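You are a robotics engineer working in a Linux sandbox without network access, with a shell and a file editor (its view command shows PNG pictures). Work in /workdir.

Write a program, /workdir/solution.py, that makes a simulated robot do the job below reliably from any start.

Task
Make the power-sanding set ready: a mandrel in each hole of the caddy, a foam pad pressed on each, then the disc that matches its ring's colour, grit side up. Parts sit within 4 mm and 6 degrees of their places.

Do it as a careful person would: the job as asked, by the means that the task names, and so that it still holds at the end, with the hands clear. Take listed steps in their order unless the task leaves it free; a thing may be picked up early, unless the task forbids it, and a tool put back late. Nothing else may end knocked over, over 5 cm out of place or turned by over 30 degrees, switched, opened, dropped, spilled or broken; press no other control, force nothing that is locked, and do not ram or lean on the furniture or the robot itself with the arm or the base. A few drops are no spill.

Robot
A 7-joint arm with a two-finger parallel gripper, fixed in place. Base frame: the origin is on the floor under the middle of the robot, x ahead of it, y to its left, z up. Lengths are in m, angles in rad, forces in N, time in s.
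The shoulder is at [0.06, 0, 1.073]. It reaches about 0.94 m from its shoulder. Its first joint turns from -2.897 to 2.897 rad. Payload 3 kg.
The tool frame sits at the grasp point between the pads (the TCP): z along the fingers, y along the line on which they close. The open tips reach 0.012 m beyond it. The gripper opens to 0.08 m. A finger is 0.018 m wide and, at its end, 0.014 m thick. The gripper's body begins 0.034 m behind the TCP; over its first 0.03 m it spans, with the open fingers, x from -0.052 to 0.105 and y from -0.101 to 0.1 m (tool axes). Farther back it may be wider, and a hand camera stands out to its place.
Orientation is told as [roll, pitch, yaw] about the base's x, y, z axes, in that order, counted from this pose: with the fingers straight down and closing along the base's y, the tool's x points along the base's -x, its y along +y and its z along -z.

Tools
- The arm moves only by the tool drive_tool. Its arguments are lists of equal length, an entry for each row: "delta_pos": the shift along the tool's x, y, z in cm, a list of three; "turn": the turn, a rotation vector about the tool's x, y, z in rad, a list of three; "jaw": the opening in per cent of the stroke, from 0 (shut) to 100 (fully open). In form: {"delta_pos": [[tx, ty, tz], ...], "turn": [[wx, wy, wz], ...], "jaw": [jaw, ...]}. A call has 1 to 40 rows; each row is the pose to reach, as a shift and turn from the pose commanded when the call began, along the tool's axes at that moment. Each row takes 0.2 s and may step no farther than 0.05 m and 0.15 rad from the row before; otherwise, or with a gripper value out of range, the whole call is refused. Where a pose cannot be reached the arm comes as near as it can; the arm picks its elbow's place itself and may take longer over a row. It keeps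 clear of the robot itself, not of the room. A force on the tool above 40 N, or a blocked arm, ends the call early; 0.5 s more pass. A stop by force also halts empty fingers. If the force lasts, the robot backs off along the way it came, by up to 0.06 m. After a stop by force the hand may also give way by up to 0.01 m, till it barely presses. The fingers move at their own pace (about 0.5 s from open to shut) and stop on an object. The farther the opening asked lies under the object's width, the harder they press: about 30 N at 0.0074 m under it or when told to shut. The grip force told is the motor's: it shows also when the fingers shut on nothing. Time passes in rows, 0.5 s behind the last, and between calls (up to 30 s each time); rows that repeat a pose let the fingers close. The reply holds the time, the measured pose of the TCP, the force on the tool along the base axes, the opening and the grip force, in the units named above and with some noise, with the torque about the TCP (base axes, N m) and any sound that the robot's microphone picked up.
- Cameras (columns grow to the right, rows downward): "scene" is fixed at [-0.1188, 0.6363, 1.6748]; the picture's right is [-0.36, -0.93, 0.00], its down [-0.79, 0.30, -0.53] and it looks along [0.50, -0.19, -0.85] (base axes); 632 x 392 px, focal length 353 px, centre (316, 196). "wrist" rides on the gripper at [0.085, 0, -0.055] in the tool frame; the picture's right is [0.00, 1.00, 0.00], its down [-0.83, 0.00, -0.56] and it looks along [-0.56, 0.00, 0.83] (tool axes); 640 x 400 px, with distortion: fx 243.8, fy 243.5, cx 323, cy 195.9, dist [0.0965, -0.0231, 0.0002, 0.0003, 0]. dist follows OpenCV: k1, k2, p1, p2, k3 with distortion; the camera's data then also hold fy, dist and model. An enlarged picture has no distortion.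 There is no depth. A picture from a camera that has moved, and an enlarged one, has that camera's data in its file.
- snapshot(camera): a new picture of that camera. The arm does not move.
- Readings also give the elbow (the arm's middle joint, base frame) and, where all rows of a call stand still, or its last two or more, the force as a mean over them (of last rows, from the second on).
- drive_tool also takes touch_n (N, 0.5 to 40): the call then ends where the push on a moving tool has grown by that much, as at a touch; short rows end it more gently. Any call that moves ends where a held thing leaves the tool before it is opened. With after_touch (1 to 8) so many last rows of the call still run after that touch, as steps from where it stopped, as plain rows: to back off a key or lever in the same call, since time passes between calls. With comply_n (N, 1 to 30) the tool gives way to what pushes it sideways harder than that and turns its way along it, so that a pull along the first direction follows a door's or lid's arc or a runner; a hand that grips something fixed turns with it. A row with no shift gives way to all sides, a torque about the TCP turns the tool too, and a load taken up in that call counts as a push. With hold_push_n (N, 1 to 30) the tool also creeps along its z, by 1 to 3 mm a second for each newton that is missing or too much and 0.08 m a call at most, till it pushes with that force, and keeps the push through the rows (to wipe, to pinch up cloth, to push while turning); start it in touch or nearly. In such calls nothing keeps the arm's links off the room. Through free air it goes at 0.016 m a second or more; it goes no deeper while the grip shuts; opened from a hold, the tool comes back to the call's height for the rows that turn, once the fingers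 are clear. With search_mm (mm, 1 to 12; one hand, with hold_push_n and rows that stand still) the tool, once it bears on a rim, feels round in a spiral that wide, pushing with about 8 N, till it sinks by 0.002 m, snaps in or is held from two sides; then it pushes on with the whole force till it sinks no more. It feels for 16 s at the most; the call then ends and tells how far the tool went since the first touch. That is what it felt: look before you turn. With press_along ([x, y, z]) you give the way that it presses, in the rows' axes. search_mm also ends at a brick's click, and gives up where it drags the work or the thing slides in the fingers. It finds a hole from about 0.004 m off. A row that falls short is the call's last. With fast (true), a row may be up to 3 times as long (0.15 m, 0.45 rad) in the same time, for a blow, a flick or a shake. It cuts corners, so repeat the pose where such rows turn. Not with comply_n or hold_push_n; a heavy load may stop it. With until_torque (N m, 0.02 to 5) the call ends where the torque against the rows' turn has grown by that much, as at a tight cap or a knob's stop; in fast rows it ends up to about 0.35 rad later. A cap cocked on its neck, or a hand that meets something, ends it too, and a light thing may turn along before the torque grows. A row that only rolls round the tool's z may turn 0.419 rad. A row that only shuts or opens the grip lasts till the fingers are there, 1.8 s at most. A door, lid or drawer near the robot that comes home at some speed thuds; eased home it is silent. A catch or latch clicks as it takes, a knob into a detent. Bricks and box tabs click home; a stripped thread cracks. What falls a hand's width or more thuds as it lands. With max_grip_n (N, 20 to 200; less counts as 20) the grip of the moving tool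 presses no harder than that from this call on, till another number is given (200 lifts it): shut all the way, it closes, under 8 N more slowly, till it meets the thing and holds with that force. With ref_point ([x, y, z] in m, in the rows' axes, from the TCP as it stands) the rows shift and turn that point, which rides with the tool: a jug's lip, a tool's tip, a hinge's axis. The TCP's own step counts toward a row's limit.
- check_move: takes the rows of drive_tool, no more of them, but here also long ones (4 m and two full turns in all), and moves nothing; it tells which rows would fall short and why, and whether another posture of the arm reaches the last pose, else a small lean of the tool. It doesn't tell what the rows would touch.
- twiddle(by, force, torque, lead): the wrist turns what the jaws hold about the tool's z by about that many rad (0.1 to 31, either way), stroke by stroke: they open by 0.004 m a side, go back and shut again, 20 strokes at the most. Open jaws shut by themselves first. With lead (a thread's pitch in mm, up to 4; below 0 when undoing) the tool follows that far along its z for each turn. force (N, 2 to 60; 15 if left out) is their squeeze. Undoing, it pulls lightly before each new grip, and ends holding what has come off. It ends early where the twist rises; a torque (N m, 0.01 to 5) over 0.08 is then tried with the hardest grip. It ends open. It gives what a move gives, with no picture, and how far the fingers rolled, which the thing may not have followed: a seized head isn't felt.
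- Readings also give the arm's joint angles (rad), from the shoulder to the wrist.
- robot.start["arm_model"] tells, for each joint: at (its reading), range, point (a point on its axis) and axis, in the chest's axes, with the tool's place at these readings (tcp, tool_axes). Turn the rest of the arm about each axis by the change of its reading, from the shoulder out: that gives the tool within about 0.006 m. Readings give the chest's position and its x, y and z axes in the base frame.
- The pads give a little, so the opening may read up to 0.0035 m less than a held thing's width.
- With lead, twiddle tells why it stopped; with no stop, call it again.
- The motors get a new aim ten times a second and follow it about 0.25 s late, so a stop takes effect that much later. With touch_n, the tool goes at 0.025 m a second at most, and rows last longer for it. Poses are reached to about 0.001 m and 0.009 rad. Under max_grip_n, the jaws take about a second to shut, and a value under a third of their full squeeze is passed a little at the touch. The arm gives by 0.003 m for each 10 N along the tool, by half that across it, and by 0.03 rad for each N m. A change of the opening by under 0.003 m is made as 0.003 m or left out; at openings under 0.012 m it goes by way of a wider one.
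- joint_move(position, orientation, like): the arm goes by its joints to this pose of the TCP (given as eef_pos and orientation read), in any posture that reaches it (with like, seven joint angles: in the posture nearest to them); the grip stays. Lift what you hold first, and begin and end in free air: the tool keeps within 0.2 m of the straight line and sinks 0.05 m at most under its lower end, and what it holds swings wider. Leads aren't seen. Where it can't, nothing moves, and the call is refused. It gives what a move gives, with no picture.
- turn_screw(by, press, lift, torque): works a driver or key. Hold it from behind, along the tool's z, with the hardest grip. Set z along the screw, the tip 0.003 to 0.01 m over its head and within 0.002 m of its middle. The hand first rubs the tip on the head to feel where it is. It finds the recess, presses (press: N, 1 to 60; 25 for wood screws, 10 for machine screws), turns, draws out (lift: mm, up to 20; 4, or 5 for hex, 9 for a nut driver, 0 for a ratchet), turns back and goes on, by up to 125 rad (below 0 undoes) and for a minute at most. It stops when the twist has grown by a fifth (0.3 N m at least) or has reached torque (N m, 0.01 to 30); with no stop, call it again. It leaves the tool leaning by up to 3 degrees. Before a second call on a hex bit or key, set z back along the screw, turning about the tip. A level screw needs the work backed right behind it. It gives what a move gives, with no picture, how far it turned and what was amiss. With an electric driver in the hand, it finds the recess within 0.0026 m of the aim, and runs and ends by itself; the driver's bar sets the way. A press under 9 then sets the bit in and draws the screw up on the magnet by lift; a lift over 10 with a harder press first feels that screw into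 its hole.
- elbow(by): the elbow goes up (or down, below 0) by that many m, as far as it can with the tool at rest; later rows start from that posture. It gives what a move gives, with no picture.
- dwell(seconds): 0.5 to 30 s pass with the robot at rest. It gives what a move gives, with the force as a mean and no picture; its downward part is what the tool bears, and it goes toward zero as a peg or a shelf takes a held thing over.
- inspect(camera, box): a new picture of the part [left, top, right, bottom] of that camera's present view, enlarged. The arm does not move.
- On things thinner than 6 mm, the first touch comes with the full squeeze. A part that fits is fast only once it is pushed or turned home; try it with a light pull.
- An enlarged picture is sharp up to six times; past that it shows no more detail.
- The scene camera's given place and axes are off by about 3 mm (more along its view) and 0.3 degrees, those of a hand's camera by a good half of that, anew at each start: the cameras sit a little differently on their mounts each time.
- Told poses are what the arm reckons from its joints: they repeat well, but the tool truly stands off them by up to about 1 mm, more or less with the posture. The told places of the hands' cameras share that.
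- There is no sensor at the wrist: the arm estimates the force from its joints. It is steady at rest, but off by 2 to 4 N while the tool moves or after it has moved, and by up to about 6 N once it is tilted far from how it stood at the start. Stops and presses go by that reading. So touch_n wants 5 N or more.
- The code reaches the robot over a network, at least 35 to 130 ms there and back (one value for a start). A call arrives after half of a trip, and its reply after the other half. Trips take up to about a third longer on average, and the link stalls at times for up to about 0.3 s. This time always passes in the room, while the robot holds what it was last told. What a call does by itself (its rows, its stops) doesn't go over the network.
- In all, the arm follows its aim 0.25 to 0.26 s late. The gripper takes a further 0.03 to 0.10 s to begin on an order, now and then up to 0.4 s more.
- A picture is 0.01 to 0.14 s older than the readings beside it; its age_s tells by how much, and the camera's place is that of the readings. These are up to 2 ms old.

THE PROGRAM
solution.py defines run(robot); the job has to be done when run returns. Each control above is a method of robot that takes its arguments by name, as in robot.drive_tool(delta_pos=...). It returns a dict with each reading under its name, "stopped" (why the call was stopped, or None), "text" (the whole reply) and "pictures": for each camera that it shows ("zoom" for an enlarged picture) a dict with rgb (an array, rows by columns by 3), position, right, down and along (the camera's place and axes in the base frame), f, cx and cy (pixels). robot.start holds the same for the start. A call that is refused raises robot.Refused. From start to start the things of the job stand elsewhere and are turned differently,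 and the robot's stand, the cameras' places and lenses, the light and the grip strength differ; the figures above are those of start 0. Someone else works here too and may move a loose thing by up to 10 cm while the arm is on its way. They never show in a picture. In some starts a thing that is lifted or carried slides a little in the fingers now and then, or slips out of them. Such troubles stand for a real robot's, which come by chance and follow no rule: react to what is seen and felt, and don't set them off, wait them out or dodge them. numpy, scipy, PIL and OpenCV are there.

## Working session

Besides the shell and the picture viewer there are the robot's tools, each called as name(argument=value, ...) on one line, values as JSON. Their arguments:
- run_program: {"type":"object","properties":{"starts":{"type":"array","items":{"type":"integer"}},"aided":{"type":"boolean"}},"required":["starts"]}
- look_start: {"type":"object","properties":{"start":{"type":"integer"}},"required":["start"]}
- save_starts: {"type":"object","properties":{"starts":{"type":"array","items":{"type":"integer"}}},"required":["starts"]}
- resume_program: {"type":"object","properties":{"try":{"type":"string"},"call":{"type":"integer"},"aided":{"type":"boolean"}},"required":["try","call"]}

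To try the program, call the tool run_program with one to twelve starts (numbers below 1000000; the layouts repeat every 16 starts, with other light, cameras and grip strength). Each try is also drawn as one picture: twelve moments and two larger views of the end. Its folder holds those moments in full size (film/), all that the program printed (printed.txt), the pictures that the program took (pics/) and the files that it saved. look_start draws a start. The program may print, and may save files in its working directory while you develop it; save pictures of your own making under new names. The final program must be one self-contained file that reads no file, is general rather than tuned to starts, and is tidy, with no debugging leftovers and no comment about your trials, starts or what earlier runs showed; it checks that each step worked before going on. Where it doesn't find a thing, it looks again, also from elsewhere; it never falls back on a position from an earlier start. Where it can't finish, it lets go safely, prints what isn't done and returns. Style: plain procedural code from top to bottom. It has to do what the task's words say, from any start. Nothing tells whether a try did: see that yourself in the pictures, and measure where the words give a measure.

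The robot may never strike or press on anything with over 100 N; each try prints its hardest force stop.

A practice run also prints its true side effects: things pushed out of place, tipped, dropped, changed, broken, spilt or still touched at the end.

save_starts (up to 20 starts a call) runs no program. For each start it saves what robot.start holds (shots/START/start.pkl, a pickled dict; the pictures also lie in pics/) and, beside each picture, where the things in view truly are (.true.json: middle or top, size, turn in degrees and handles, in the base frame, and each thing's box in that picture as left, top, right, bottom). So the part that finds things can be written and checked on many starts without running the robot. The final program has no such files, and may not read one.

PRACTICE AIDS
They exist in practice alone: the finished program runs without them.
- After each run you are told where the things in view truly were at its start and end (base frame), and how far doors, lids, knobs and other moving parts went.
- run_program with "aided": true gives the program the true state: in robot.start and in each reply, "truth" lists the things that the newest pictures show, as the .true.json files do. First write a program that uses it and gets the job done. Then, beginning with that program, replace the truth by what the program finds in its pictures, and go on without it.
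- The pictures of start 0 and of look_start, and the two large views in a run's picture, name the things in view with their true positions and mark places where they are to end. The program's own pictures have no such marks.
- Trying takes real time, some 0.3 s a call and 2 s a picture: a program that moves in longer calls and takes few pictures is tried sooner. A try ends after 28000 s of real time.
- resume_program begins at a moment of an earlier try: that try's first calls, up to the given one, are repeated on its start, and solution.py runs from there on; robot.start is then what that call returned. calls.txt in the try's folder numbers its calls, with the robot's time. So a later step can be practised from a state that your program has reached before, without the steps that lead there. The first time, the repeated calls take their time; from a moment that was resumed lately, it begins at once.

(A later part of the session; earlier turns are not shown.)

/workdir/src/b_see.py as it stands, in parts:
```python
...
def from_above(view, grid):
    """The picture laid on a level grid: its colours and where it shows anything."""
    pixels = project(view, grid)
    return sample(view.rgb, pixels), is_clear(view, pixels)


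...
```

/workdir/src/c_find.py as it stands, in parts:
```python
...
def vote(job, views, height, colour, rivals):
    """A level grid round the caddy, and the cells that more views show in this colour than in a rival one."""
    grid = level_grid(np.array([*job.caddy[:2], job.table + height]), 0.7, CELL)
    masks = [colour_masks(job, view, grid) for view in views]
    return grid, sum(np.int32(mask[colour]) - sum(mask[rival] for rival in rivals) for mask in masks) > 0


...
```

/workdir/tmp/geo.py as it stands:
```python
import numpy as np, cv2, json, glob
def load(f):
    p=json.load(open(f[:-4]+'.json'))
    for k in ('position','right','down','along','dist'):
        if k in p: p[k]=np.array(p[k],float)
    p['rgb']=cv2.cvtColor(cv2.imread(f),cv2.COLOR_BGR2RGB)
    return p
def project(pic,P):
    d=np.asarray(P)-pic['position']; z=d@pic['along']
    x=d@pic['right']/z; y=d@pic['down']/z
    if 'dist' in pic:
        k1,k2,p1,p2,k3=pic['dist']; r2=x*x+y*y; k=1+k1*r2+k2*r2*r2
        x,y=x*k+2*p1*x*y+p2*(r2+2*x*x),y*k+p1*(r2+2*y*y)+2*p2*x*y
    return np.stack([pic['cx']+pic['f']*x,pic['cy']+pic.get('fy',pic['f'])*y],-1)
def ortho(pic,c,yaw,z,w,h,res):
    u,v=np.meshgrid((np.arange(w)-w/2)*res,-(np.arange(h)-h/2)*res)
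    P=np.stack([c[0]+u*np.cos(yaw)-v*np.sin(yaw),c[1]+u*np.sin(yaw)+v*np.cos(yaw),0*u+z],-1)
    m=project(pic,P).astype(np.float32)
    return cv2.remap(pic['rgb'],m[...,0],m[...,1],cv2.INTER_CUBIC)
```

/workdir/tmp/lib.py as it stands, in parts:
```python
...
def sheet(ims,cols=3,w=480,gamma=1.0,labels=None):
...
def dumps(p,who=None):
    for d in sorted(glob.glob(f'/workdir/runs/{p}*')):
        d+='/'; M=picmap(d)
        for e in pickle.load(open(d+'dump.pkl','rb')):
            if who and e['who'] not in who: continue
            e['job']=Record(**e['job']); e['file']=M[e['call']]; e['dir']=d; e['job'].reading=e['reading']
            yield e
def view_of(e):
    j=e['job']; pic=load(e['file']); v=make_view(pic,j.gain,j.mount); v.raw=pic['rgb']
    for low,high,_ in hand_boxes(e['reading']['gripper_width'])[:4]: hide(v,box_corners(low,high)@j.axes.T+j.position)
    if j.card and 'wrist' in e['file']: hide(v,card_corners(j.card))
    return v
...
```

```bash
cd /workdir && cat src/e_job.py
```

```text
# ---------------------------------------------------------------- getting to know the table

def overview(job, direction, radius=0.56, lean=-0.22):
    mend_posture(job)
    rise(job, direction, radius, lean)
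    return look(job)


def locate_caddy(job):
    """The caddy's rough pose from the first pictures, else from a look round with the hand; or None."""
    centre, heights = SHOULDER + [0.4, 0.1, 0.0], np.arange(0.66, 0.92, 0.03)
    for camera in ("scene", "wrist"):
        pose, share = search_caddy(make_view(job.robot.start["pictures"][camera]), centre, 0.75, heights)
        if share > 0.7:
            return pose
    for direction in azimuth(job.position) + np.array([0, -0.6, -1.2, -1.8, 0.6, 1.2]):
        pose, share = search_caddy(overview(job, np.clip(direction, -2, 2)), centre, 0.75, heights)
        if share > 0.7:
            return pose
    return None


def set_caddy(job, pose):
    job.caddy, job.table = pose, pose[2] - CADDY_HEIGHT


def follow_caddy(job, view):
    """Checks the caddy's place, and follows it with what stands on it if it has moved. Returns whether it was seen."""
    view = without(view, in_hand(job))

    def fit(pose):
        stacked = [Record(kind=kind, top=top_at(place, kind), axis=UP)
                   for place, stack in zip(hole_places(pose), job.stacks) for kind in KINDS[:len(stack)]]
        return fit_caddy([without(view, stacked)], pose, 0.005, 0.001)

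    pose, share = fit(job.caddy)
    if share < 0.7:
        pose, share = fit(search_caddy(view, job.caddy, 0.3, [job.caddy[2]])[0])
    if share < 0.7:
        return False
    pose[2:] = job.caddy[2], job.caddy[3] + (pose[3] - job.caddy[3] + np.pi / 2) % np.pi - np.pi / 2
    shifts = hole_places(pose) - hole_places(job.caddy)
    if np.linalg.norm(shifts, axis=1).max() > 0.002:
        job.caddy = pose
        for shift, stack in zip(shifts, job.stacks):
            for part in stack:
                part.top = part.top + shift
    return True


def take_stock(job, view, centre, half):
    """Brings the list of loose parts up to date with what a view shows."""
    for part in spot_parts(job, view, centre, half):
        middle = middle_of(part)
        seated = [other for stack in job.stacks for other in stack if other.kind == part.kind]
        if any(np.linalg.norm(at_height(view, middle, other.top[2]) - other.top) < 0.015 for other in seated):
            continue
        same = [other for other in job.loose if other.kind == part.kind and np.linalg.norm(middle_of(other) - middle) < 0.035]
        if not same:
            job.loose.append(part)
        elif np.linalg.norm((middle_of(same[0]) - middle)[:2]) > 0.01 and part.share > 0.8:
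            vars(same[0]).update(vars(part))


def survey(job):
    """Looks over the whole table, from other places each time, and lists the trays and the loose parts anew."""
    job.surveys += 1
    views = [overview(job, azimuth(job.caddy) + direction, radius, lean)
             for direction, radius, lean in STATIONS[(job.surveys - 1) % len(STATIONS)]]
    follow_caddy(job, views[0])
    if job.outline is None:
        job.outline, job.trays = find_table(job, views), find_trays(job, views)
    job.loose = []
    for view in views:
        take_stock(job, view, view.eye, 0.4)


def study_table(job):
    """Finds the caddy, the colours of its rings, the card and the camera's true place. Returns whether it could."""
    pose = locate_caddy(job)
    if pose is None:
        return False
    set_caddy(job, pose)
    move(job, np.array([*job.position[:2], max(job.position[2], job.table + 0.36)]))
    ahead = azimuth(pose)
    view = overview(job, ahead)
    pose, share = search_caddy(view, pose, 0.3, pose[2] + np.array([-0.03, 0.0, 0.03]))
    if share < 0.7:
        return False
    set_caddy(job, pose)
    job.rings, job.gain = read_rings([view], pose)
    views = [look(job)]
    for radius in (0.62, 0.7):
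        views.append(overview(job, ahead, radius))
        job.card = find_card(job, views)
        if job.card:
            break

    views = []
    for yaw, lean in ((-1.2, 0.0), (0.0, 0.25), (0.0, -0.45), (1.4, 0.0), (2.8, 0.0)):
        look_from(job, pose[:3], 0.25, lean, yaw)
        views.append(look(job))
    pose, mount, share = fit_mount(views, pose)
    if share < 0.8:
        return False
    set_caddy(job, pose)
    job.mount = mount
    job.rings, gain = read_rings(views, pose)
    job.gain = job.gain * gain
    return True


def forget(job, part):
    job.loose = [other for other in job.loose if other is not part]


# ---------------------------------------------------------------- picking up

def grip_for(kind, lean, flat):
    """Where a part sits in the leaning hand. If it lies flat, the fingertips stay above its underside."""
    if not flat:
        grip = leaning([0, 0, {"mandrel": 0.003, "pad": 0.006, "disc": 0.0065}[kind]], lean)
        depth = THICKNESS[kind] / 2
    else:
        grip = leaning([0.004 * np.sign(lean) if kind == "disc" else 0, 0, 0.008], lean)
        depth = (THICKNESS[kind] - {"mandrel": 0.001, "pad": 0.0028, "disc": 0.001}[kind]
                 - (FINGER_END - grip.top[2]) * np.cos(lean) - (FINGER_HALF - abs(grip.top[0])) * abs(np.sin(lean)))
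    grip.top += depth * grip.axis
    return grip


def top_at(place, kind):
    """Where the top of a part belongs over the hole at this place."""
    return place + sum(RISE[other] for other in KINDS[:KINDS.index(kind) + 1]) * UP


def seat_of(job, hole):
    """Where the top of the next part at a hole belongs."""
    stack = job.stacks[hole]
    return (stack[-1].top if stack else hole_places(job.caddy)[hole]) + RISE[KINDS[len(stack)]] * UP


def holes_for(job, part):
    """The holes that are ready for this part, the farthest first."""
    holes = [hole for hole, stack in enumerate(job.stacks)
             if len(stack) == KINDS.index(part.kind) and (part.kind != "disc" or job.rings[hole] == part.colour)]
    return sorted(holes, key=lambda hole: -np.linalg.norm(seat_of(job, hole) - SHOULDER))


def plan_placing(job, part, grip):
    """The best pose, with its hole, in which the hand can seat a part that it holds in this grip; or None."""
    poses = []
    for hole in holes_for(job, part):
        pose = best_pose(job, grip, seat_of(job, hole), UP, RELEASE, obstacles(job, [part, *job.stacks[hole]]))
        if pose:
            pose.hole, pose.cost = hole, pose.cost + job.misses[hole]
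            poses.append(pose)
            if pose.cost < 0.4:
                break
    return min(poses, key=lambda pose: pose.cost, default=None)


def plan_grasp(job, part):
    """The best pose in which to take a part: if possible one that lets it be seated without a new grip. Or None."""
    best = None
    for flat in {"mandrel": [False], "pad": [True], "disc": [False, True]}[part.kind]:
        if part.kind == "disc" and not flat and not 0.018 < part.top[2] - job.table < 0.03:
            continue
        for lean in LEANS:
            cost = 1.5 * lean ** 2 + 0.5 * flat
            if best and cost > best.cost:
                break
            grip = grip_for(part.kind, lean, flat)
            grasp = best_pose(job, grip, part.top, part.axis, OPEN, obstacles(job, [part]))
            if grasp is None or (best and cost + grasp.cost > best.cost):
                continue
            placing = plan_placing(job, part, grip)
            grasp.grip, grasp.cost = grip, cost + grasp.cost + (placing.cost if placing else 8)
            if best is None or grasp.cost < best.cost:
                best = grasp
    return best


def remeasure(job, part, views):
    """Measures a loose part anew, by the last two views if they agree. Returns whether it is still there."""
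    fit = measure_part(job, views[-2:], part)
    if fit.share < 0.75 and len(views) > 1:
        fit = max(fit, measure_part(job, views[-1:], part), key=lambda fit: fit.share)
    colour = face_colour(views[-1], fit)
    if fit.share < 0.55 or KIND_OF[colour] != part.kind:
        return False
    part.top, part.axis, part.colour = fit.top, fit.axis, colour
    return True


def aligned(job, grip, top, axis):
    """The pose nearest to the hand's present one that brings a grip onto top and axis."""
    now = job.axes @ grip.axis
    side = np.cross(now, axis)
    axes = turn(side * angle_between(now, axis) / max(np.linalg.norm(side), 1e-9)) @ job.axes
    return top - axes @ grip.top, axes


def grasp_holds(job, part, grasp):
    """Whether a planned grasp still suits the part as it was last measured."""
    position, axes = aligned(job, grasp.grip, part.top, part.axis)
    gap = clearances(obstacles(job, [part]), hand_points(OPEN), position[None], axes[None]).min()
    return (np.linalg.norm(position - grasp.position) < 0.02 and np.linalg.norm(rotation_between(axes, grasp.axes)) < 0.15
            and gap > min(grasp.gap, 0.002) - 0.002 and stretch_of(position, axes) < REACH[1] + 0.002)


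def reach_for(job, part, views):
    """Brings the open fingers round a loose part, measuring it on the way down. Returns the grip, or None."""
    for _ in range(5):
        grasp = plan_grasp(job, part)
        if grasp is None:
            return None
        if not (travel(job, grasp.position + 0.05 * UP - 0.05 * grasp.axes[:, 2], grasp.axes)
                and can_reach(job, grasp.position, grasp.axes)):
            job.out_of_reach.append(grasp)
            mend_posture(job)
            continue
        for height in (0.03, 0.0):
            views.append(look(job, middle_of(part)))
            if not remeasure(job, part, views):
                forget(job, part)
                return None
            if not grasp_holds(job, part, grasp):
                break
            position, axes = aligned(job, grasp.grip, part.top, part.axis)
            move(job, position + height * UP, axes, touch_n=8)
        else:
            seen = fit_part([look(job, middle_of(part))], part, 0.004, (0.004, 0.004, 0.001, 0.03, 0.03))
            if seen.share > 0.5 and np.linalg.norm(job.position - position) < 0.004:
                move(job, position + (seen.top - part.top) * [1, 1, 0], axes)
                return grasp.grip
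            move(job, job.position + 0.06 * UP)
    return None


def is_holding(job):
    return job.reading["gripper_width"] > job.jaw + 0.0008 and job.reading["gripper_force"] > 2.5


def measure_held(job):
    """Measures how the part sits in the fingers. Returns whether it is still held."""
    part = in_hand(job)[0]
    view = look(job, middle_of(part), 0.038)
    part = in_hand(job)[0]
    across, width, spread = job.axes[:, 1], None, (0.0005, 0.0005, 0.003, 0.06, 0.03)
    if part.kind != "disc":
        width = job.reading["gripper_width"] + 0.0004 + 2e-5 * job.reading["gripper_force"]
        spread = (0.0004, 0.0005, 0.003, 0.005, 0.01)
    best = fit_part([view], part, 0.003, spread, across, width)
    if best.share < 0.85:
        stay(job, 2)
        aside = np.cross(across, unit(part.top - view.eye))
        for shift, tilt in [(shift, tilt) for tilt in (0, -0.2, 0.2, -0.45, 0.45) for shift in (0, -0.003, 0.003)]:
            start = part_at(part.kind, middle_of(part) + shift * aside, turn(tilt * across) @ part.axis)
            fit = fit_part([view], start, 0.004, (0.002, 0.0005, 0.004, spread[3], 0.1), across, width)
            if fit.share > best.share + 0.06:
                best = fit
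    if best.share > 0.45:
        job.held.top, job.held.axis = (best.top - job.position) @ job.axes, best.axis @ job.axes
    return is_holding(job)


def pick_up(job, part, views):
    """Takes a loose part and lifts it. Returns whether the fingers closed on it."""
    grip = reach_for(job, part, views)
    if grip is None:
        return False
    set_jaw(job, GRIP[part.kind])
    if not is_holding(job):
        let_go(job)
        return False
    forget(job, part)
    job.held = Record(kind=part.kind, colour=part.colour, top=grip.top, axis=grip.axis)
    move(job, job.position + 0.06 * UP, step=0.02)
    return True


def let_go(job):
    job.held = None
    set_jaw(job, RELEASE)
    move(job, job.position + 0.05 * UP, step=0.025)
    job.jaw = OPEN


def free_spot(job):
    """A place on the bare table, within easy reach, that has room all round."""
    spots = level_grid(np.array([*job.position[:2], job.table]), 0.6, 0.02).reshape(-1, 3)
    spots = spots[np.abs(np.linalg.norm((spots - SHOULDER)[:, :2], axis=1) - 0.6) < 0.15]
    room = np.min([gaps_to(thing, spots - UP) for thing in obstacles(job)[1:]]
                  + [[inside_table(job, spot) - 0.03 for spot in spots]], axis=0)
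    return spots[np.argmax(np.minimum(room, 0.1) - 0.05 * np.linalg.norm(spots - job.position, axis=1))]


def set_aside(job):
    """Sets the held part down on a free spot, as nearly upright as the hand can turn it, and lets go."""
    spot = free_spot(job)
    for axis in [UP] + [turn(np.radians(tilt) * side) @ UP for tilt in (25, 50, 68, 85, 110, 145, 180) for side in spokes(UP, 8)]:
        part = part_at(job.held.kind, spot, axis)
        top = part.top + (job.table - part_points(part)[:, 2].min()) * UP
        pose = best_pose(job, job.held, top, axis, RELEASE, obstacles(job))
        if pose and travel(job, pose.position + 0.05 * UP, pose.axes):
            move(job, pose.position, pose.axes, 0.01, touch_n=6)
            break
    let_go(job)


# ---------------------------------------------------------------- seating

def measure_seat(job, hole):
    """Where the held part's top belongs at a hole, by a close look at the ring or the topmost part; or None."""
    stack, place = job.stacks[hole], hole_places(job.caddy)[hole]
    view = look(job, stack[-1].top if stack else place, 0.05)
    view = without(view, in_hand(job))
    if stack:
        fit = fit_part([view], Record(kind=stack[-1].kind, top=stack[-1].top, axis=UP), 0.003, (0.004, 0.004, 0.0015, 0.02, 0.02))
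        place, share = fit.top - (stack[-1].top - stack[0].top) * [0.5, 0.5, 0], fit.share
    else:
        place, share = fit_edges([view], lambda values, _: ring_edges([values]), place,
                                 [0.005, 0.005, 0.0015], np.geomspace(0.005, 0.0005, 7))
    return place + RISE[KINDS[len(stack)]] * UP if share > 0.5 else None


def lower_mandrel(job, position, axes):
    """Puts the held mandrel's shank into the hole under it, feeling for the hole if it bears on the rim.

    Returns whether the shank is in.
    """
    entry = position + (SHANK - 0.005) * UP
    free = stay(job, 2)
    move(job, entry, axes, 0.004)
    if stay(job, 2)[2] - free[2] > 4.5:
        move(job, job.position + 0.002 * UP)
        stay(job, 4, hold_push_n=8, search_mm=5, press_along=(-UP @ job.axes).tolist())
    if job.position[2] < entry[2] + 0.002:
        move(job, np.array([*job.position[:2], position[2] - 0.001]), step=0.005, touch_n=10)
    return job.position[2] < entry[2] - 0.005


def seat(job):
    """Carries the held part to its place and sets it down there. Returns the hole, or None."""
    lift = (SHANK if job.held.kind == "mandrel" else 0.0) * UP
    for _ in range(4):
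        pose = measure_held(job) and plan_placing(job, job.held, job.held)
        if not pose:
            return None
        arrived = travel(job, pose.position + lift + 0.03 * UP - 0.055 * pose.axes[:, 2], pose.axes)
        if not is_holding(job):
            return None
        if not (arrived and can_reach(job, pose.position, pose.axes)):
            job.out_of_reach.append(pose)
            continue
        planned = seat_of(job, pose.hole)
        if not follow_caddy(job, look(job)):
            look_from(job, job.caddy[:3], 0.3)
            follow_caddy(job, look(job))
            continue
        if np.linalg.norm(seat_of(job, pose.hole) - planned) > 0.015:
            continue
        top = measure_seat(job, pose.hole)
        if top is None:
            job.misses[pose.hole] += 1
            continue
        for height in (0.012, 0.004):
            if not measure_held(job):
                return None
            position, axes = aligned(job, job.held, top, UP)
            move(job, position + lift + height * UP, axes, 0.025)
        if job.held.kind != "mandrel":
            move(job, position - 0.001 * UP, axes, 0.002, touch_n=6)
            return pose.hole
        move(job, position + lift + 0.003 * UP, axes)
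        if lower_mandrel(job, position, axes):
            return pose.hole
        move(job, np.array([*job.position[:2], position[2] + SHANK + 0.02]), step=0.01)
    return None


def is_seated(job, hole, part):
    """Measures a part at a hole, from elsewhere too if in doubt. Returns whether it sits straight in its place."""
    place = top_at(hole_places(job.caddy)[hole], part.kind)
    for prefer in (None, 0.0, 1.6):
        if prefer is not None:
            look_from(job, place, 0.16, 0.0, prefer)
            follow_caddy(job, look(job))
            place = top_at(hole_places(job.caddy)[hole], part.kind)
        view = look(job, place)
        fit = fit_part([view], Record(kind=part.kind, top=place, axis=UP), 0.004, (0.004, 0.004, 0.003, 0.05, 0.05))
        if (fit.share > 0.6 and face_colour(view, fit) == part.colour and np.linalg.norm((fit.top - place)[:2]) < 0.003
                and abs(fit.top[2] - place[2]) < 0.003 and angle_between(fit.axis, UP) < np.radians(4.5)):
            part.top, part.axis = fit.top, fit.axis
            return True
    return False


def press(job, hole):
    """Presses the topmost part at a hole with the shut fingertips. Returns whether the full push was felt."""
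    part = job.stacks[hole][-1]
    for lean in LEANS[:7]:
        grip = leaning([0, 0, FINGER_END], lean)
        pose = best_pose(job, grip, part.top - 0.001 * UP, UP, 0.0, obstacles(job, job.stacks[hole]))
        if pose and pose.cost < 1.5:
            break
    else:
        return False
    pose.position += FINGER_HALF * abs(np.sin(lean)) * UP
    job.jaw = 0.0
    travel(job, pose.position + 0.035 * UP, pose.axes)
    move(job, pose.position + 0.007 * UP, pose.axes)
    free = stay(job, 3)
    move(job, pose.position, pose.axes, 0.004)
    stay(job, 14, hold_push_n=PRESS, press_along=(-UP @ job.axes).tolist())
    push, sunk = stay(job, 3)[2] - free[2], pose.position[2] - job.position[2]
    move(job, pose.position + 0.01 * UP, step=0.002)
    job.jaw = OPEN
    move(job, pose.position + 0.07 * UP, step=0.02)
    return push > 0.8 * PRESS and abs(sunk) < 0.004


def make_fast(job, hole, part):
    """Checks a part that lies at a hole and presses it on. Returns whether it is in its place and fast."""
    if not is_seated(job, hole, part):
        return False
    forget(job, part)
    job.stacks[hole].append(part)
    if part.kind == "mandrel" or (any(press(job, hole) for _ in range(3)) and is_seated(job, hole, part)):
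        return True
    job.stacks[hole].pop()
    return False


def fit_one(job, part):
    """Takes one loose part to its place, makes it fast and checks it."""
    job.attempts.append(middle_of(part))
    mend_posture(job)
    look_from(job, middle_of(part), 0.19)
    take_stock(job, look(job), part.top, 0.18)
    views = [look(job, middle_of(part), 0.055)]
    if not remeasure(job, part, views):
        forget(job, part)
        return
    for hole in holes_for(job, part):
        if np.linalg.norm(seat_of(job, hole) - part.top) < 0.005 and make_fast(job, hole, part):
            return
    if not pick_up(job, part, views):
        return
    hole = seat(job)
    if hole is None and is_holding(job):
        set_aside(job)
    else:
        let_go(job)
    if hole is None or not make_fast(job, hole, part):
        survey(job)


def next_part(job, kind):
    """The loose part to take next: one that lies on the caddy, then those that need room for a leaning hand."""
    def rank(part):
        tries = sum(np.linalg.norm(place - middle_of(part)) < 0.02 for place in job.attempts)
        awkward = angle_between(part.axis, UP) + 5 * max(0.0, np.linalg.norm((part.top - SHOULDER)[:2]) - 0.77)
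        return tries, gaps_to(caddy_block(job), part.top - UP) > 0, -awkward if awkward > 0.15 else np.linalg.norm(part.top - job.caddy[:3])

    parts = [part for part in job.loose if part.kind == kind and holes_for(job, part) and rank(part)[0] < 4]
    return min(parts, key=rank, default=None)


def fit_all(job, kind):
    """Fits parts of one kind until no hole is ready for one, or until none can be found."""
    searches = 0
    while any(len(stack) == KINDS.index(kind) for stack in job.stacks) and searches < 3 and len(job.attempts) < 60:
        part = next_part(job, kind)
        if part is None:
            searches += 1
            survey(job)
        else:
            fit_one(job, part)


def check_stacks(job):
    """Looks at the top of every stack once more, and strikes off what is no longer in its place."""
    for hole, stack in enumerate(job.stacks):
        if stack and look_from(job, stack[-1].top, 0.16) and not is_seated(job, hole, stack[-1]):
            stack.pop()


def run(robot):
    job = Record(robot=robot, jaw=OPEN, held=None, gain=1.0, mount=np.zeros(6), table=robot.start["eef_pos"][2] - 0.3,
                 caddy=None, card=None, outline=None, trays=[], loose=[], stacks=[[] for _ in HOLES],
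                 misses=[0 for _ in HOLES], out_of_reach=[], attempts=[], surveys=0)
    note(job, robot.start)
    job.camera = make_view(robot.start["pictures"]["wrist"])
    job.camera.eye, job.camera.axes = (job.camera.eye - job.position) @ job.axes, job.camera.axes @ job.axes
    if not any(study_table(job) for _ in range(3)):
        print("Not done: the caddy was not found.")
        return
    survey(job)
    for _ in range(2):
        for kind in KINDS:
            fit_all(job, kind)
        check_stacks(job)
        if all(len(stack) == len(KINDS) for stack in job.stacks):
            break
    rise(job, azimuth(job.caddy))
    for colour, stack in zip(job.rings, job.stacks):
        if len(stack) < len(KINDS):
            print(f"Not done: the {colour} ring lacks its {', '.join(KINDS[len(stack):])}.")
```

```bash
cd /workdir && cat src/z_dev.py tmp/lib.py tmp/sum.sh tmp/lg.sh tmp/pc.py; ls; ls tmp; ls tries | tail -30
```

```text
# ---- development log (not part of the final program)
import json as _json, time as _time, traceback as _tb
_T = []; _LOG = []; _J = [None]; _N = [0]
def _log(*a): _LOG.append('[%d] ' % _N[0] + ' '.join(str(x) for x in a))
def _f(v, k=1e3): return np.round(np.array(v) * k, 1).tolist()
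def _tilt(a): return round(np.degrees(angle_between(a, UP)), 1)
_TR = {'mandrel': 'sanding mandrel', 'pad': 'foam pad', 'disc': 'abrasive disc'}
def _true(kind, top, axis):
    mid = top - axis * (0.0235 if kind == 'mandrel' else THICKNESS[kind] / 2)
    T = [t for t in _T if t['name'] == _TR[kind]]
    if not T: return ''
    t = min(T, key=lambda t: np.linalg.norm(mid - t['centre']))
    if np.linalg.norm(mid - t['centre']) > 0.03: return ''
    return 'ERR %s truetilt %s' % (_f(mid - t['centre']), t['tilt'])
class _Robot:
    def __init__(s, r): s._r = r; s.start = r.start; s.Refused = r.Refused
    def __getattr__(s, name):
        def call(**k):
            _N[0] += 1
            r = getattr(s._r, name)(**k)
            if name == 'check_move':
                if 'would fall short' in r: _log('  check_move', r['text'][:200])
                return r
            if name == 'joint_move': _log('  JOINT_MOVE', r['joint angles'])
            if r.get('truth'): _T[:] = r['truth']
            extra = {q: r[q] for q in r if 'sound' in q or 'hear' in q}
            if r.get('stopped') or extra: _log('  STOP', name, (r['stopped'] or '')[:110], extra, r.get('eef_pos'), r.get('gripper_width'))
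            return r
        return call
def _wrap(name, show):
    f = globals()[name]
    def g(*a, **k):
        r = f(*a, **k); m = show(r, *a, **k)
        if m: _log(name, m)
        return r
    globals()[name] = g
_last = [None]
_fp = fit_part
_nf = [0]; _best = [0]
def fit_part(*a, **k):
    r = _fp(*a, **k); _last[0] = r; _nf[0] += 1; _best[0] = max(_best[0], r.share); return r
_wrap('note', lambda r, job, reply: _J.__setitem__(0, job))
_wrap('study_table', lambda r, job: 'FAILED' if not r else 'caddy %s %s card %s' % (_f(job.caddy), ''.join(c[0] for c in job.rings), bool(job.card)))
_wrap('plan_grasp', lambda r, job, p: '%s %s at %s tilt %s -> ' % (p.kind, p.colour, _f(p.top), _tilt(p.axis)) + ('None' if r is None else 'lean %.0f yaw %.0f gap %.1f stretch %.3f cost %.2f' % (np.degrees(np.arcsin(-r.grip.axis[0])), np.degrees(coordinates(r.position, r.axes)[6] - azimuth(r.position)), r.gap * 1e3, stretch_of(r.position, r.axes), r.cost)))
_wrap('measure_part', lambda r, *a: _last.__setitem__(0, r))
_hsv = [None]
_wrap('median_colour', lambda r, *a: _hsv.__setitem__(0, np.round(r, 2).tolist()))
_wrap('remeasure', lambda r, job, p, v: '  %s %s %d views share %.2f at %s tilt %s hsv %s %s' % (r, p.colour, len(v), _last[0].share, _f(p.top), _tilt(p.axis), _f(_hsv[0], 1) if not r else '', _true(p.kind, p.top, p.axis)))
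_wrap('grasp_holds', lambda r, *a: None if r else '  no')
_wrap('reach_for', lambda r, job, p, v: '  %s share %.2f q %s' % (r is not None, _last[0].share, _f(job.reading['joint angles'], 1)))
_wrap('measure_held', lambda r, job: '  %s%s share %.2f top %s axis %s w %.1f f %.0f %s' % (r, ' MULTI' if _nf[0] > 1 else '', _best[0], _f(job.held.top), _f(job.held.axis[:2], 57.3), job.reading['gripper_width'] * 1e3, job.reading['gripper_force'], _true(job.held.kind, job.position + job.axes @ job.held.top, job.axes @ job.held.axis)))
_wrap('measure_seat', lambda r, job, h: '  hole %d %s' % (h, None if r is None else _f(r - seat_of(job, h))))
_wrap('lower_mandrel', lambda r, job, p, a: '  %s off %s' % (r, _f(job.position - p)))
_wrap('is_seated', lambda r, job, h, p: '  %s hole %d share %.2f off %s tilt %s %s' % (r, h, _last[0].share, _f(_last[0].top - top_at(hole_places(job.caddy)[h], p.kind)), _tilt(_last[0].axis), _true(p.kind, _last[0].top, _last[0].axis)))
_wrap('press', lambda r, job, h: '  %s' % r)
_wrap('travel', lambda r, job, p, a: None if r else 'FAILED to %s at %s q %s' % (_f(p), _f(job.position), _f(job.reading['joint angles'], 1)))
_wrap('survey', lambda r, job: 'loose %s stacks %s trays %d' % ([sum(p.kind == k for p in job.loose) for k in KINDS], [len(s) for s in job.stacks], len(job.trays)))
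_cs = [None]
_wrap('fit_caddy', lambda r, *a: _cs.__setitem__(0, r))
_wrap('follow_caddy', lambda r, job, v: '  %s share %.2f moved %.1f' % (r, _cs[0][1], 1e3 * np.linalg.norm(hole_places(_cs[0][0]) - hole_places(job.caddy), axis=1).max()) + (' NOW %s' % _f(job.caddy) if _cs[0][0] is job.caddy else ''))
_wrap('set_aside', lambda r, job: 'at %s' % _f(job.position))
_wrap('seat', lambda r, job: None if r is not None else 'FAILED holding %s at %s' % (is_holding(job), _f(job.position)))
_wrap('mend_posture', lambda r, job: None)
_wrap('stay', lambda r, job, rows=3, **k: k and '  %s F %s z %.4f' % (list(k), _f(r, 1), job.position[2]))
import pickle as _pk, copy as _cp
_DUMP = []
_lk = look
def look(job, *a, **k):
    v = _lk(job, *a, **k); _nf[0] = 0; _best[0] = 0
    _DUMP.append(_cp.deepcopy(dict(call=_N[0], who=_tb.extract_stack()[-2].name, truth=list(_T), reading={q: job.reading[q] for q in ('gripper_width', 'gripper_force')},
                      job={q: x for q, x in vars(job).items() if q not in ('robot', 'reading', 'camera')})))
    return v
_run = run
def run(robot):
    t0 = _time.process_time()
    try:
        _run(_Robot(robot))
    except Exception:
        _log(_tb.format_exc()); print(_tb.format_exc()[-600:])
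    finally:
        _log('stacks', [len(s) for s in _J[0].stacks])
        _log('end: clock', _J[0].reading['clock'], 'cpu %.0f' % (_time.process_time() - t0))
        if _T: _log('RESULT', _judge())
        open('log.txt', 'w').write('\n'.join(_LOG) + '\n')
        _pk.dump(_DUMP, open('dump.pkl', 'wb'))
def _judge():
    out = []; job = _J[0]
    lists = [e['truth'] for e in _DUMP[::-1][:14]]
    c = [t for T in lists for t in T if t['name'] == 'mandrel caddy'][0]; y = np.radians(c['yaw'])
    worst = 0; tilt = 0
    for place in hole_places(np.array([*(np.array(c['centre']) + 0.008 * heading(y + np.pi / 2)), y])):
        row = ''
        for kind, z in zip(KINDS, (0.776, 0.805, 0.8135)):
            near = [t for T in lists for t in T if t['name'] == _TR[kind] and np.linalg.norm(np.array(t['centre'])[:2] - place[:2]) < 0.02]
            if not near: row += '?'; continue
            e = np.linalg.norm(np.array(near[0]['centre']) - [*place[:2], z]); worst = max(worst, e); tilt = max(tilt, near[0]['tilt'])
            row += str(min(9, int(round(e * 1e3))))
        out.append(row)
    return '%s worst %.1f mm %d deg' % (' '.join(out), worst * 1e3, tilt)
import sys,glob,json,pickle,time
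exec(''.join(open(f).read() for f in sorted(glob.glob('/workdir/src/[a-y]_*.py'))))
from geo import load
def truths():
    for f in sorted(glob.glob('/workdir/runs/00[89]_*/truth.json'),key=lambda f:int(f.split('start')[1].split('/')[0])):
        yield f[:-10],json.load(open(f))['things']
def true_pose(T):
    c=[t for t in T if t['name']=='mandrel caddy'][0]; y=np.radians(c['yaw'])
    return np.array([*(np.array(c['centre'])+0.008*heading(y+np.pi/2)+[0,0,.018]),y])
np.set_printoptions(precision=2,suppress=True,linewidth=170)
import os
def rundir(p): return sorted(glob.glob(f'/workdir/runs/{p}*'))[-1]+'/'
def picmap(d):
    calls=[int(l.split()[0]) for l in open(d+'calls.txt') if l.split()[-1] in('snapshot','inspect')]
    fs=sorted([f for f in glob.glob(d+'pics/*.png') if not os.path.basename(f).startswith('000_')],key=lambda f:int(os.path.basename(f).split('_')[0]))
    return dict(zip(calls,fs))
def sheet(ims,cols=3,w=480,gamma=1.0,labels=None):
    ims=[cv2.resize(i,(w,int(w*i.shape[0]/i.shape[1])),interpolation=cv2.INTER_AREA) for i in ims]
    if labels:
        for i,l in zip(ims,labels): cv2.putText(i,str(l),(3,15),0,0.5,(255,255,0),1)
    while len(ims)%cols: ims.append(ims[0]*0)
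    rows=[]
    for k in range(0,len(ims),cols):
        h=max(i.shape[0] for i in ims[k:k+cols]); rows.append(np.hstack([cv2.copyMakeBorder(i,0,h-i.shape[0],0,0,0) for i in ims[k:k+cols]]))
    cv2.imwrite('/workdir/tmp/a.png',(255*(np.vstack(rows)[...,::-1]/255)**gamma).astype(np.uint8))
def dumps(p,who=None):
    for d in sorted(glob.glob(f'/workdir/runs/{p}*')):
        d+='/'; M=picmap(d)
        for e in pickle.load(open(d+'dump.pkl','rb')):
            if who and e['who'] not in who: continue
            e['job']=Record(**e['job']); e['file']=M[e['call']]; e['dir']=d; e['job'].reading=e['reading']
            yield e
def view_of(e):
    j=e['job']; pic=load(e['file']); v=make_view(pic,j.gain,j.mount); v.raw=pic['rgb']
    for low,high,_ in hand_boxes(e['reading']['gripper_width'])[:4]: hide(v,box_corners(low,high)@j.axes.T+j.position)
    if j.card and 'wrist' in e['file']: hide(v,card_corners(j.card))
    return v
def dots(v,P,W,im,col=(0,255,0),r=14):
    for p,w in zip(project(v,P),W):
        if w>0: cv2.circle(im,tuple(np.int32(np.clip(p,-999,3000)*16)),r,col,-1,cv2.LINE_AA,4)
#!/bin/sh
# sum.sh RUN : one line of results and the notable events of each try
for d in $(ls -d /workdir/runs/$1* | sort -t t -k3 -n); do
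 echo "== $(basename $d) $(grep -h 'RESULT\|end:\|] stacks' $d/log.txt | cut -d' ' -f2- | tr '\n' ' ') multi $(grep -c MULTI $d/log.txt) search $(grep -c search_mm $d/log.txt) replans $(grep -c 'grasp_holds' $d/log.txt)"
 grep -h "FAILED\|False\|JOINT\|heard\|survey\|set_aside\|None$\|NOW\|Error\|check_move\|STOP" $d/log.txt | grep -v "changed by as much\|it sank and bears" | cut -c1-${2:-150} | head -${3:-12}
done
#!/bin/sh
# lg.sh RUN from to
awk -v a=$2 -v b=$3 '{n=substr($1,2,length($1)-2)+0; if(n>=a&&n<=b) print}' $(ls -d /workdir/runs/$1* | tail -1)/log.txt | sed 's/the commanded pose[^{]*//; s/stopped in row//; s/drive_tool//; s/   */ /g' | cut -c1-${4:-190}
from lib import *
# pc.py RUN cols width gamma call call ...   (nearest earlier picture of each call)
d=rundir(sys.argv[1]); M=picmap(d)
ns=[max(k for k in M if k<=int(a)) for a in sys.argv[5:]]
sheet([load(M[n])['rgb'] for n in ns],int(sys.argv[2]),int(sys.argv[3]),float(sys.argv[4]),ns); print(ns)
build.sh
pics
runs
shots
solution.py
src
start0
tmp
a.png
base.py
bond.py
col.py
geo.py
lg.sh
lib.py
m0.png
m1.png
mo.py
mont.py
pc.py
src_old
sum.sh
t1.py
t2.py
t3.py
t4.py
t5.py
t6.py
t7.py
t8.pyls: cannot access 'tries': No such file or directory
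```

View /workdir/start0/pics/000_scene.png

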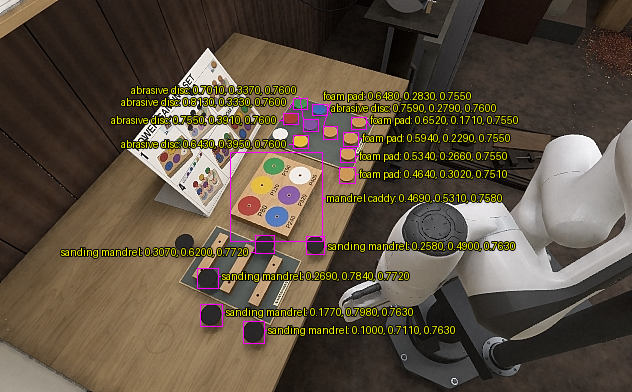

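```bash
cd /workdir/tmp && ls ../runs | tail -15; ./lg.sh 024_start5 0 45; python3 - <<'E'
from lib import *
for e in list(dumps('024_start5'))[:6]: print(e['call'], e['who'], e['file'], e['job'].position)
E
```

```text
021_start2
022_start2
023_start0
023_start1
023_start8
023_start9
024_start10
024_start11
024_start12
024_start3
024_start4
024_start5
024_start6
024_start7
025_start12
[18] study_table caddy [398.9, 273.0, 775.3, 548.6] wpbgyr card False
[29] follow_caddy True share 1.00 moved 0.6
[29] survey loose [7, 6, 12] stacks [0, 0, 0, 0, 0, 0] trays 5
[31] remeasure False black 1 views share 0.13 at [866.0, 713.9, 769.5] tilt 71.2 hsv [22.7, 0.0, 0.8] 
[34] remeasure True black 1 views share 0.92 at [275.0, 478.1, 794.7] tilt 1.0 hsv ERR [1.2, 0.4, -0.8] truetilt 0
[34] plan_grasp mandrel black at [275.0, 478.1, 794.7] tilt 1.0 -> lean 0 yaw 32 gap 11.3 stretch 0.439 cost 0.21
[37] remeasure True black 2 views share 0.91 at [275.1, 478.1, 794.3] tilt 1.2 hsv ERR [1.3, 0.5, -1.2] truetilt 0
[39] remeasure True black 3 views share 0.85 at [275.2, 477.8, 794.9] tilt 0.9 hsv ERR [0.8, -0.0, -0.6] truetilt 0
[42] reach_for True share 0.95 q [1.4, 0.5, -0.2, 2.3, 0.3, 0.4, -0.8]
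[45] measure_held True share 0.94 top [0.1, -0.2, -0.5] axis [0.1, 0.0] w 35.0 f 21 ERR [0.5, 0.5, -1.6] truetilt 0
3 overview /workdir/runs/024_start5/pics/003_wrist.png [0.5  0.35 1.13]
4 study_table /workdir/runs/024_start5/pics/005_wrist.png [0.5  0.35 1.13]
6 overview /workdir/runs/024_start5/pics/007_wrist.png [0.55 0.39 1.13]
8 overview /workdir/runs/024_start5/pics/009_wrist.png [0.61 0.44 1.13]
10 study_table /workdir/runs/024_start5/pics/012_wrist.png [0.38 0.28 0.95]
12 study_table /workdir/runs/024_start5/pics/014_wrist.png [0.39 0.21 0.94]
```

```bash
cd /workdir/tmp && python3 - <<'E'
from lib import *
E=list(dumps('024_start5'))[:4]
views=[view_of(e) for e in E[1:]]
job=E[1]['job']
grid,paper=vote(job,views,0.0,'pale',['wood'])
ims=[v.raw for v in views]+[np.dstack([np.uint8(paper[::-1])*255]*3)]
ims+=[np.uint8(np.clip(from_above(v,grid)[0][::-1]*255,0,255)) for v in views[:2]]
sheet(ims,3,520)
print(job.gain)
E
```

```text
[0.95 1.25 0.88]
```

View /workdir/tmp/a.png

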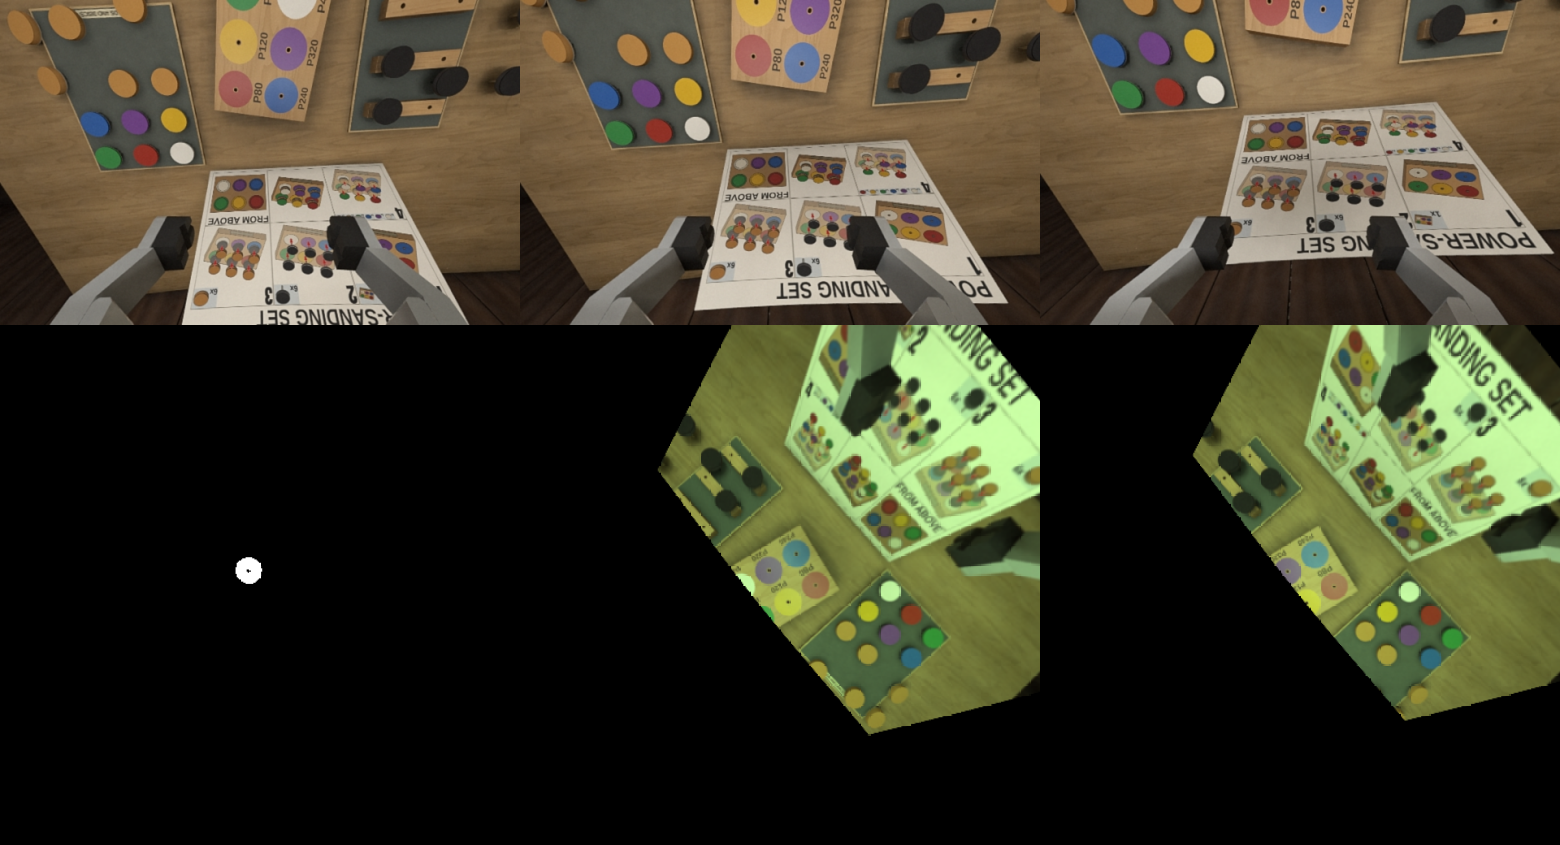

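```bash
cd /workdir/tmp && grep -h -B3 -A4 "left the tool\|above 40\|40 N" ../runs/024_start4/log.txt | cut -c1-210 | head -70; grep -h "STOP" ../runs/02[34]*/log.txt | grep -v "changed by as much\|it sank and bears" | cut -c1-200
```

```text
[220] remeasure   True orange 2 views share 0.95 at [567.7, 101.7, 758.7] tilt 18.4 hsv  ERR [0.1, -0.1, -1.0] truetilt 19
[222] remeasure   True orange 3 views share 0.96 at [567.6, 101.6, 758.6] tilt 18.6 hsv  ERR [0.0, -0.1, -1.1] truetilt 19
[225] reach_for   True share 0.98 q [0.4, 0.5, -0.2, 2.3, 0.4, 0.4, -0.7]
[226]   STOP drive_tool stopped in row 4: the held thing left the tool; the commanded pose is now the measured one {} [0.5686, 0.101, 0.7656] 0.0324
[231] remeasure   True orange 1 views share 0.94 at [665.3, 87.2, 760.2] tilt 0.5 hsv  ERR [0.2, -0.8, -0.8] truetilt 0
[231] plan_grasp pad orange at [665.3, 87.2, 760.2] tilt 0.5 -> lean 0 yaw 14 gap 2.4 stretch 0.534 cost 1.59
[234] remeasure   True orange 2 views share 0.93 at [665.2, 87.2, 760.5] tilt 0.2 hsv  ERR [0.2, -0.8, -0.5] truetilt 0
[236] remeasure   True orange 3 views share 0.91 at [665.3, 87.3, 760.6] tilt 0.1 hsv  ERR [0.3, -0.7, -0.4] truetilt 0
[239] reach_for   True share 0.96 q [0.4, 0.7, -0.2, 1.9, 0.3, 0.5, -0.4]
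[240]   STOP drive_tool stopped in row 4: the held thing left the tool; the commanded pose is now the measured one {} [0.6652, 0.087, 0.7631] 0.0346
[245] remeasure   True orange 1 views share 0.94 at [719.2, 141.1, 760.3] tilt 0.2 hsv  ERR [1.1, 0.1, -0.7] truetilt 0
[245] plan_grasp pad orange at [719.2, 141.1, 760.3] tilt 0.2 -> lean 0 yaw 33 gap 2.7 stretch 0.596 cost 1.44
[248] remeasure   True orange 2 views share 0.90 at [719.0, 141.1, 760.8] tilt 0.6 hsv  ERR [0.9, 0.1, -0.2] truetilt 0
[250] remeasure   True orange 3 views share 0.92 at [719.2, 141.5, 759.8] tilt 0.6 hsv  ERR [1.2, 0.5, -1.2] truetilt 0
--
[284] remeasure   True orange 2 views share 0.95 at [735.2, 52.7, 760.3] tilt 0.2 hsv  
[286] remeasure   True orange 3 views share 0.92 at [735.0, 52.7, 760.6] tilt 0.1 hsv  
[289] reach_for   True share 0.96 q [0.3, 0.9, -0.2, 1.6, 0.3, 0.7, -0.4]
[290]   STOP drive_tool stopped in row 4: the held thing left the tool; the commanded pose is now the measured one {} [0.7351, 0.0526, 0.7631] 0.034
[295] remeasure   True orange 1 views share 0.91 at [684.2, -1.1, 760.6] tilt 0.1 hsv  ERR [0.2, -0.1, -0.4] truetilt 0
[295] plan_grasp pad orange at [684.2, -1.1, 760.6] tilt 0.1 -> lean 0 yaw 75 gap 3.1 stretch 0.546 cost 1.40
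[298] remeasure   True orange 2 views share 0.95 at [684.4, -1.1, 760.3] tilt 0.2 hsv  ERR [0.4, -0.0, -0.7] truetilt 0
[300] remeasure   True orange 3 views share 0.94 at [684.4, -1.1, 760.5] tilt 0.2 hsv  ERR [0.4, -0.1, -0.5] truetilt 0
--
[370] remeasure   True orange 2 views share 0.91 at [567.2, 100.2, 758.1] tilt 19.3 hsv  ERR [0.6, -0.4, -0.6] truetilt 18
[372] remeasure   True orange 3 views share 0.93 at [567.1, 100.1, 758.4] tilt 18.7 hsv  ERR [0.5, -0.5, -0.3] truetilt 18
[375] reach_for   True share 0.97 q [0.2, 0.5, -0.1, 2.3, 0.4, 0.4, -0.5]
[376]   STOP drive_tool stopped in row 1: the force on the tool passed its limit at 40 N (the readings are from after the stop); the c {} [0.5685, 0.0996, 0.7655] 0.0362
[379] measure_held   True MULTI share 0.93 top [3.3, -0.2, 8.0] axis [16.6, -0.0] w 35.4 f 12 ERR [0.9, 0.1, -0.5] truetilt 18
[382] follow_caddy   True share 0.94 moved 0.3
[383] measure_seat   hole 0 [0.1, -0.5, -0.2]
[384] measure_held   True share 0.93 top [3.6, -0.7, 8.1] axis [16.5, -0.0] w 35.4 f 12 ERR [-0.2, -0.7, -1.3] truetilt 1
--
[441] remeasure   True orange 2 views share 0.95 at [735.4, 52.1, 760.1] tilt 0.1 hsv  
[443] remeasure   True orange 3 views share 0.95 at [735.2, 52.2, 760.4] tilt 0.1 hsv  
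[446] reach_for   True share 0.98 q [0.3, 0.9, -0.2, 1.6, 0.2, 0.7, 0.3]
[447]   STOP drive_tool stopped in row 4: the held thing left the tool; the commanded pose is now the measured one {} [0.7351, 0.0518, 0.7627] 0.034
[452] remeasure   True orange 1 views share 0.95 at [735.2, 51.5, 760.4] tilt 0.3 hsv  
[452] plan_grasp pad orange at [735.2, 51.5, 760.4] tilt 0.3 -> lean 0 yaw -27 gap 2.8 stretch 0.598 cost 1.42
[455] remeasure   True orange 2 views share 0.91 at [735.2, 51.4, 760.3] tilt 0.2 hsv  
[457] remeasure   True orange 3 views share 0.89 at [735.2, 51.4, 760.3] tilt 0.2 hsv  
[523]   STOP drive_tool stopped in row 4: the held thing left the tool; the commanded pose is now the measured one {} [0.6044, 0.2284, 0.8238] 0.0438
[391]   STOP drive_tool stopped in row 1: the force on the tool passed its limit at 40 N (the readings are from after the stop); the c {} [0.3655, 0.372, 0.8104] 0.058
[226]   STOP drive_tool stopped in row 4: the held thing left the tool; the commanded pose is now the measured one {} [0.5686, 0.101, 0.7656] 0.0324
[240]   STOP drive_tool stopped in row 4: the held thing left the tool; the commanded pose is now the measured one {} [0.6652, 0.087, 0.7631] 0.0346
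[290]   STOP drive_tool stopped in row 4: the held thing left the tool; the commanded pose is now the measured one {} [0.7351, 0.0526, 0.7631] 0.034
[376]   STOP drive_tool stopped in row 1: the force on the tool passed its limit at 40 N (the readings are from after the stop); the c {} [0.5685, 0.0996, 0.7655] 0.0362
[447]   STOP drive_tool stopped in row 4: the held thing left the tool; the commanded pose is now the measured one {} [0.7351, 0.0518, 0.7627] 0.034
```

```bash
cd /workdir/tmp && python3 - <<'E'
from lib import *
import collections
D=collections.defaultdict(list)
for p in ('023','024'):
  for e in dumps(p):
    j=e['job']; k=(j.held.kind if j.held else 'none',round(j.jaw,3))
    D[k].append((e['reading']['gripper_width']*1e3-j.jaw*1e3,e['reading']['gripper_force']))
for k,v in D.items(): print(k,len(v),np.percentile(v,[0,1,10,50,90,99,100],axis=0).T)
E
```

```text
Traceback (most recent call last):
  File "<stdin>", line 5, in <module>
  File "/workdir/tmp/lib.py", line 29, in dumps
    for e in pickle.load(open(d+'dump.pkl','rb')):
             ~~~~~~~~~~~^^^^^^^^^^^^^^^^^^^^^^^^^
EOFError: Ran out of input
```

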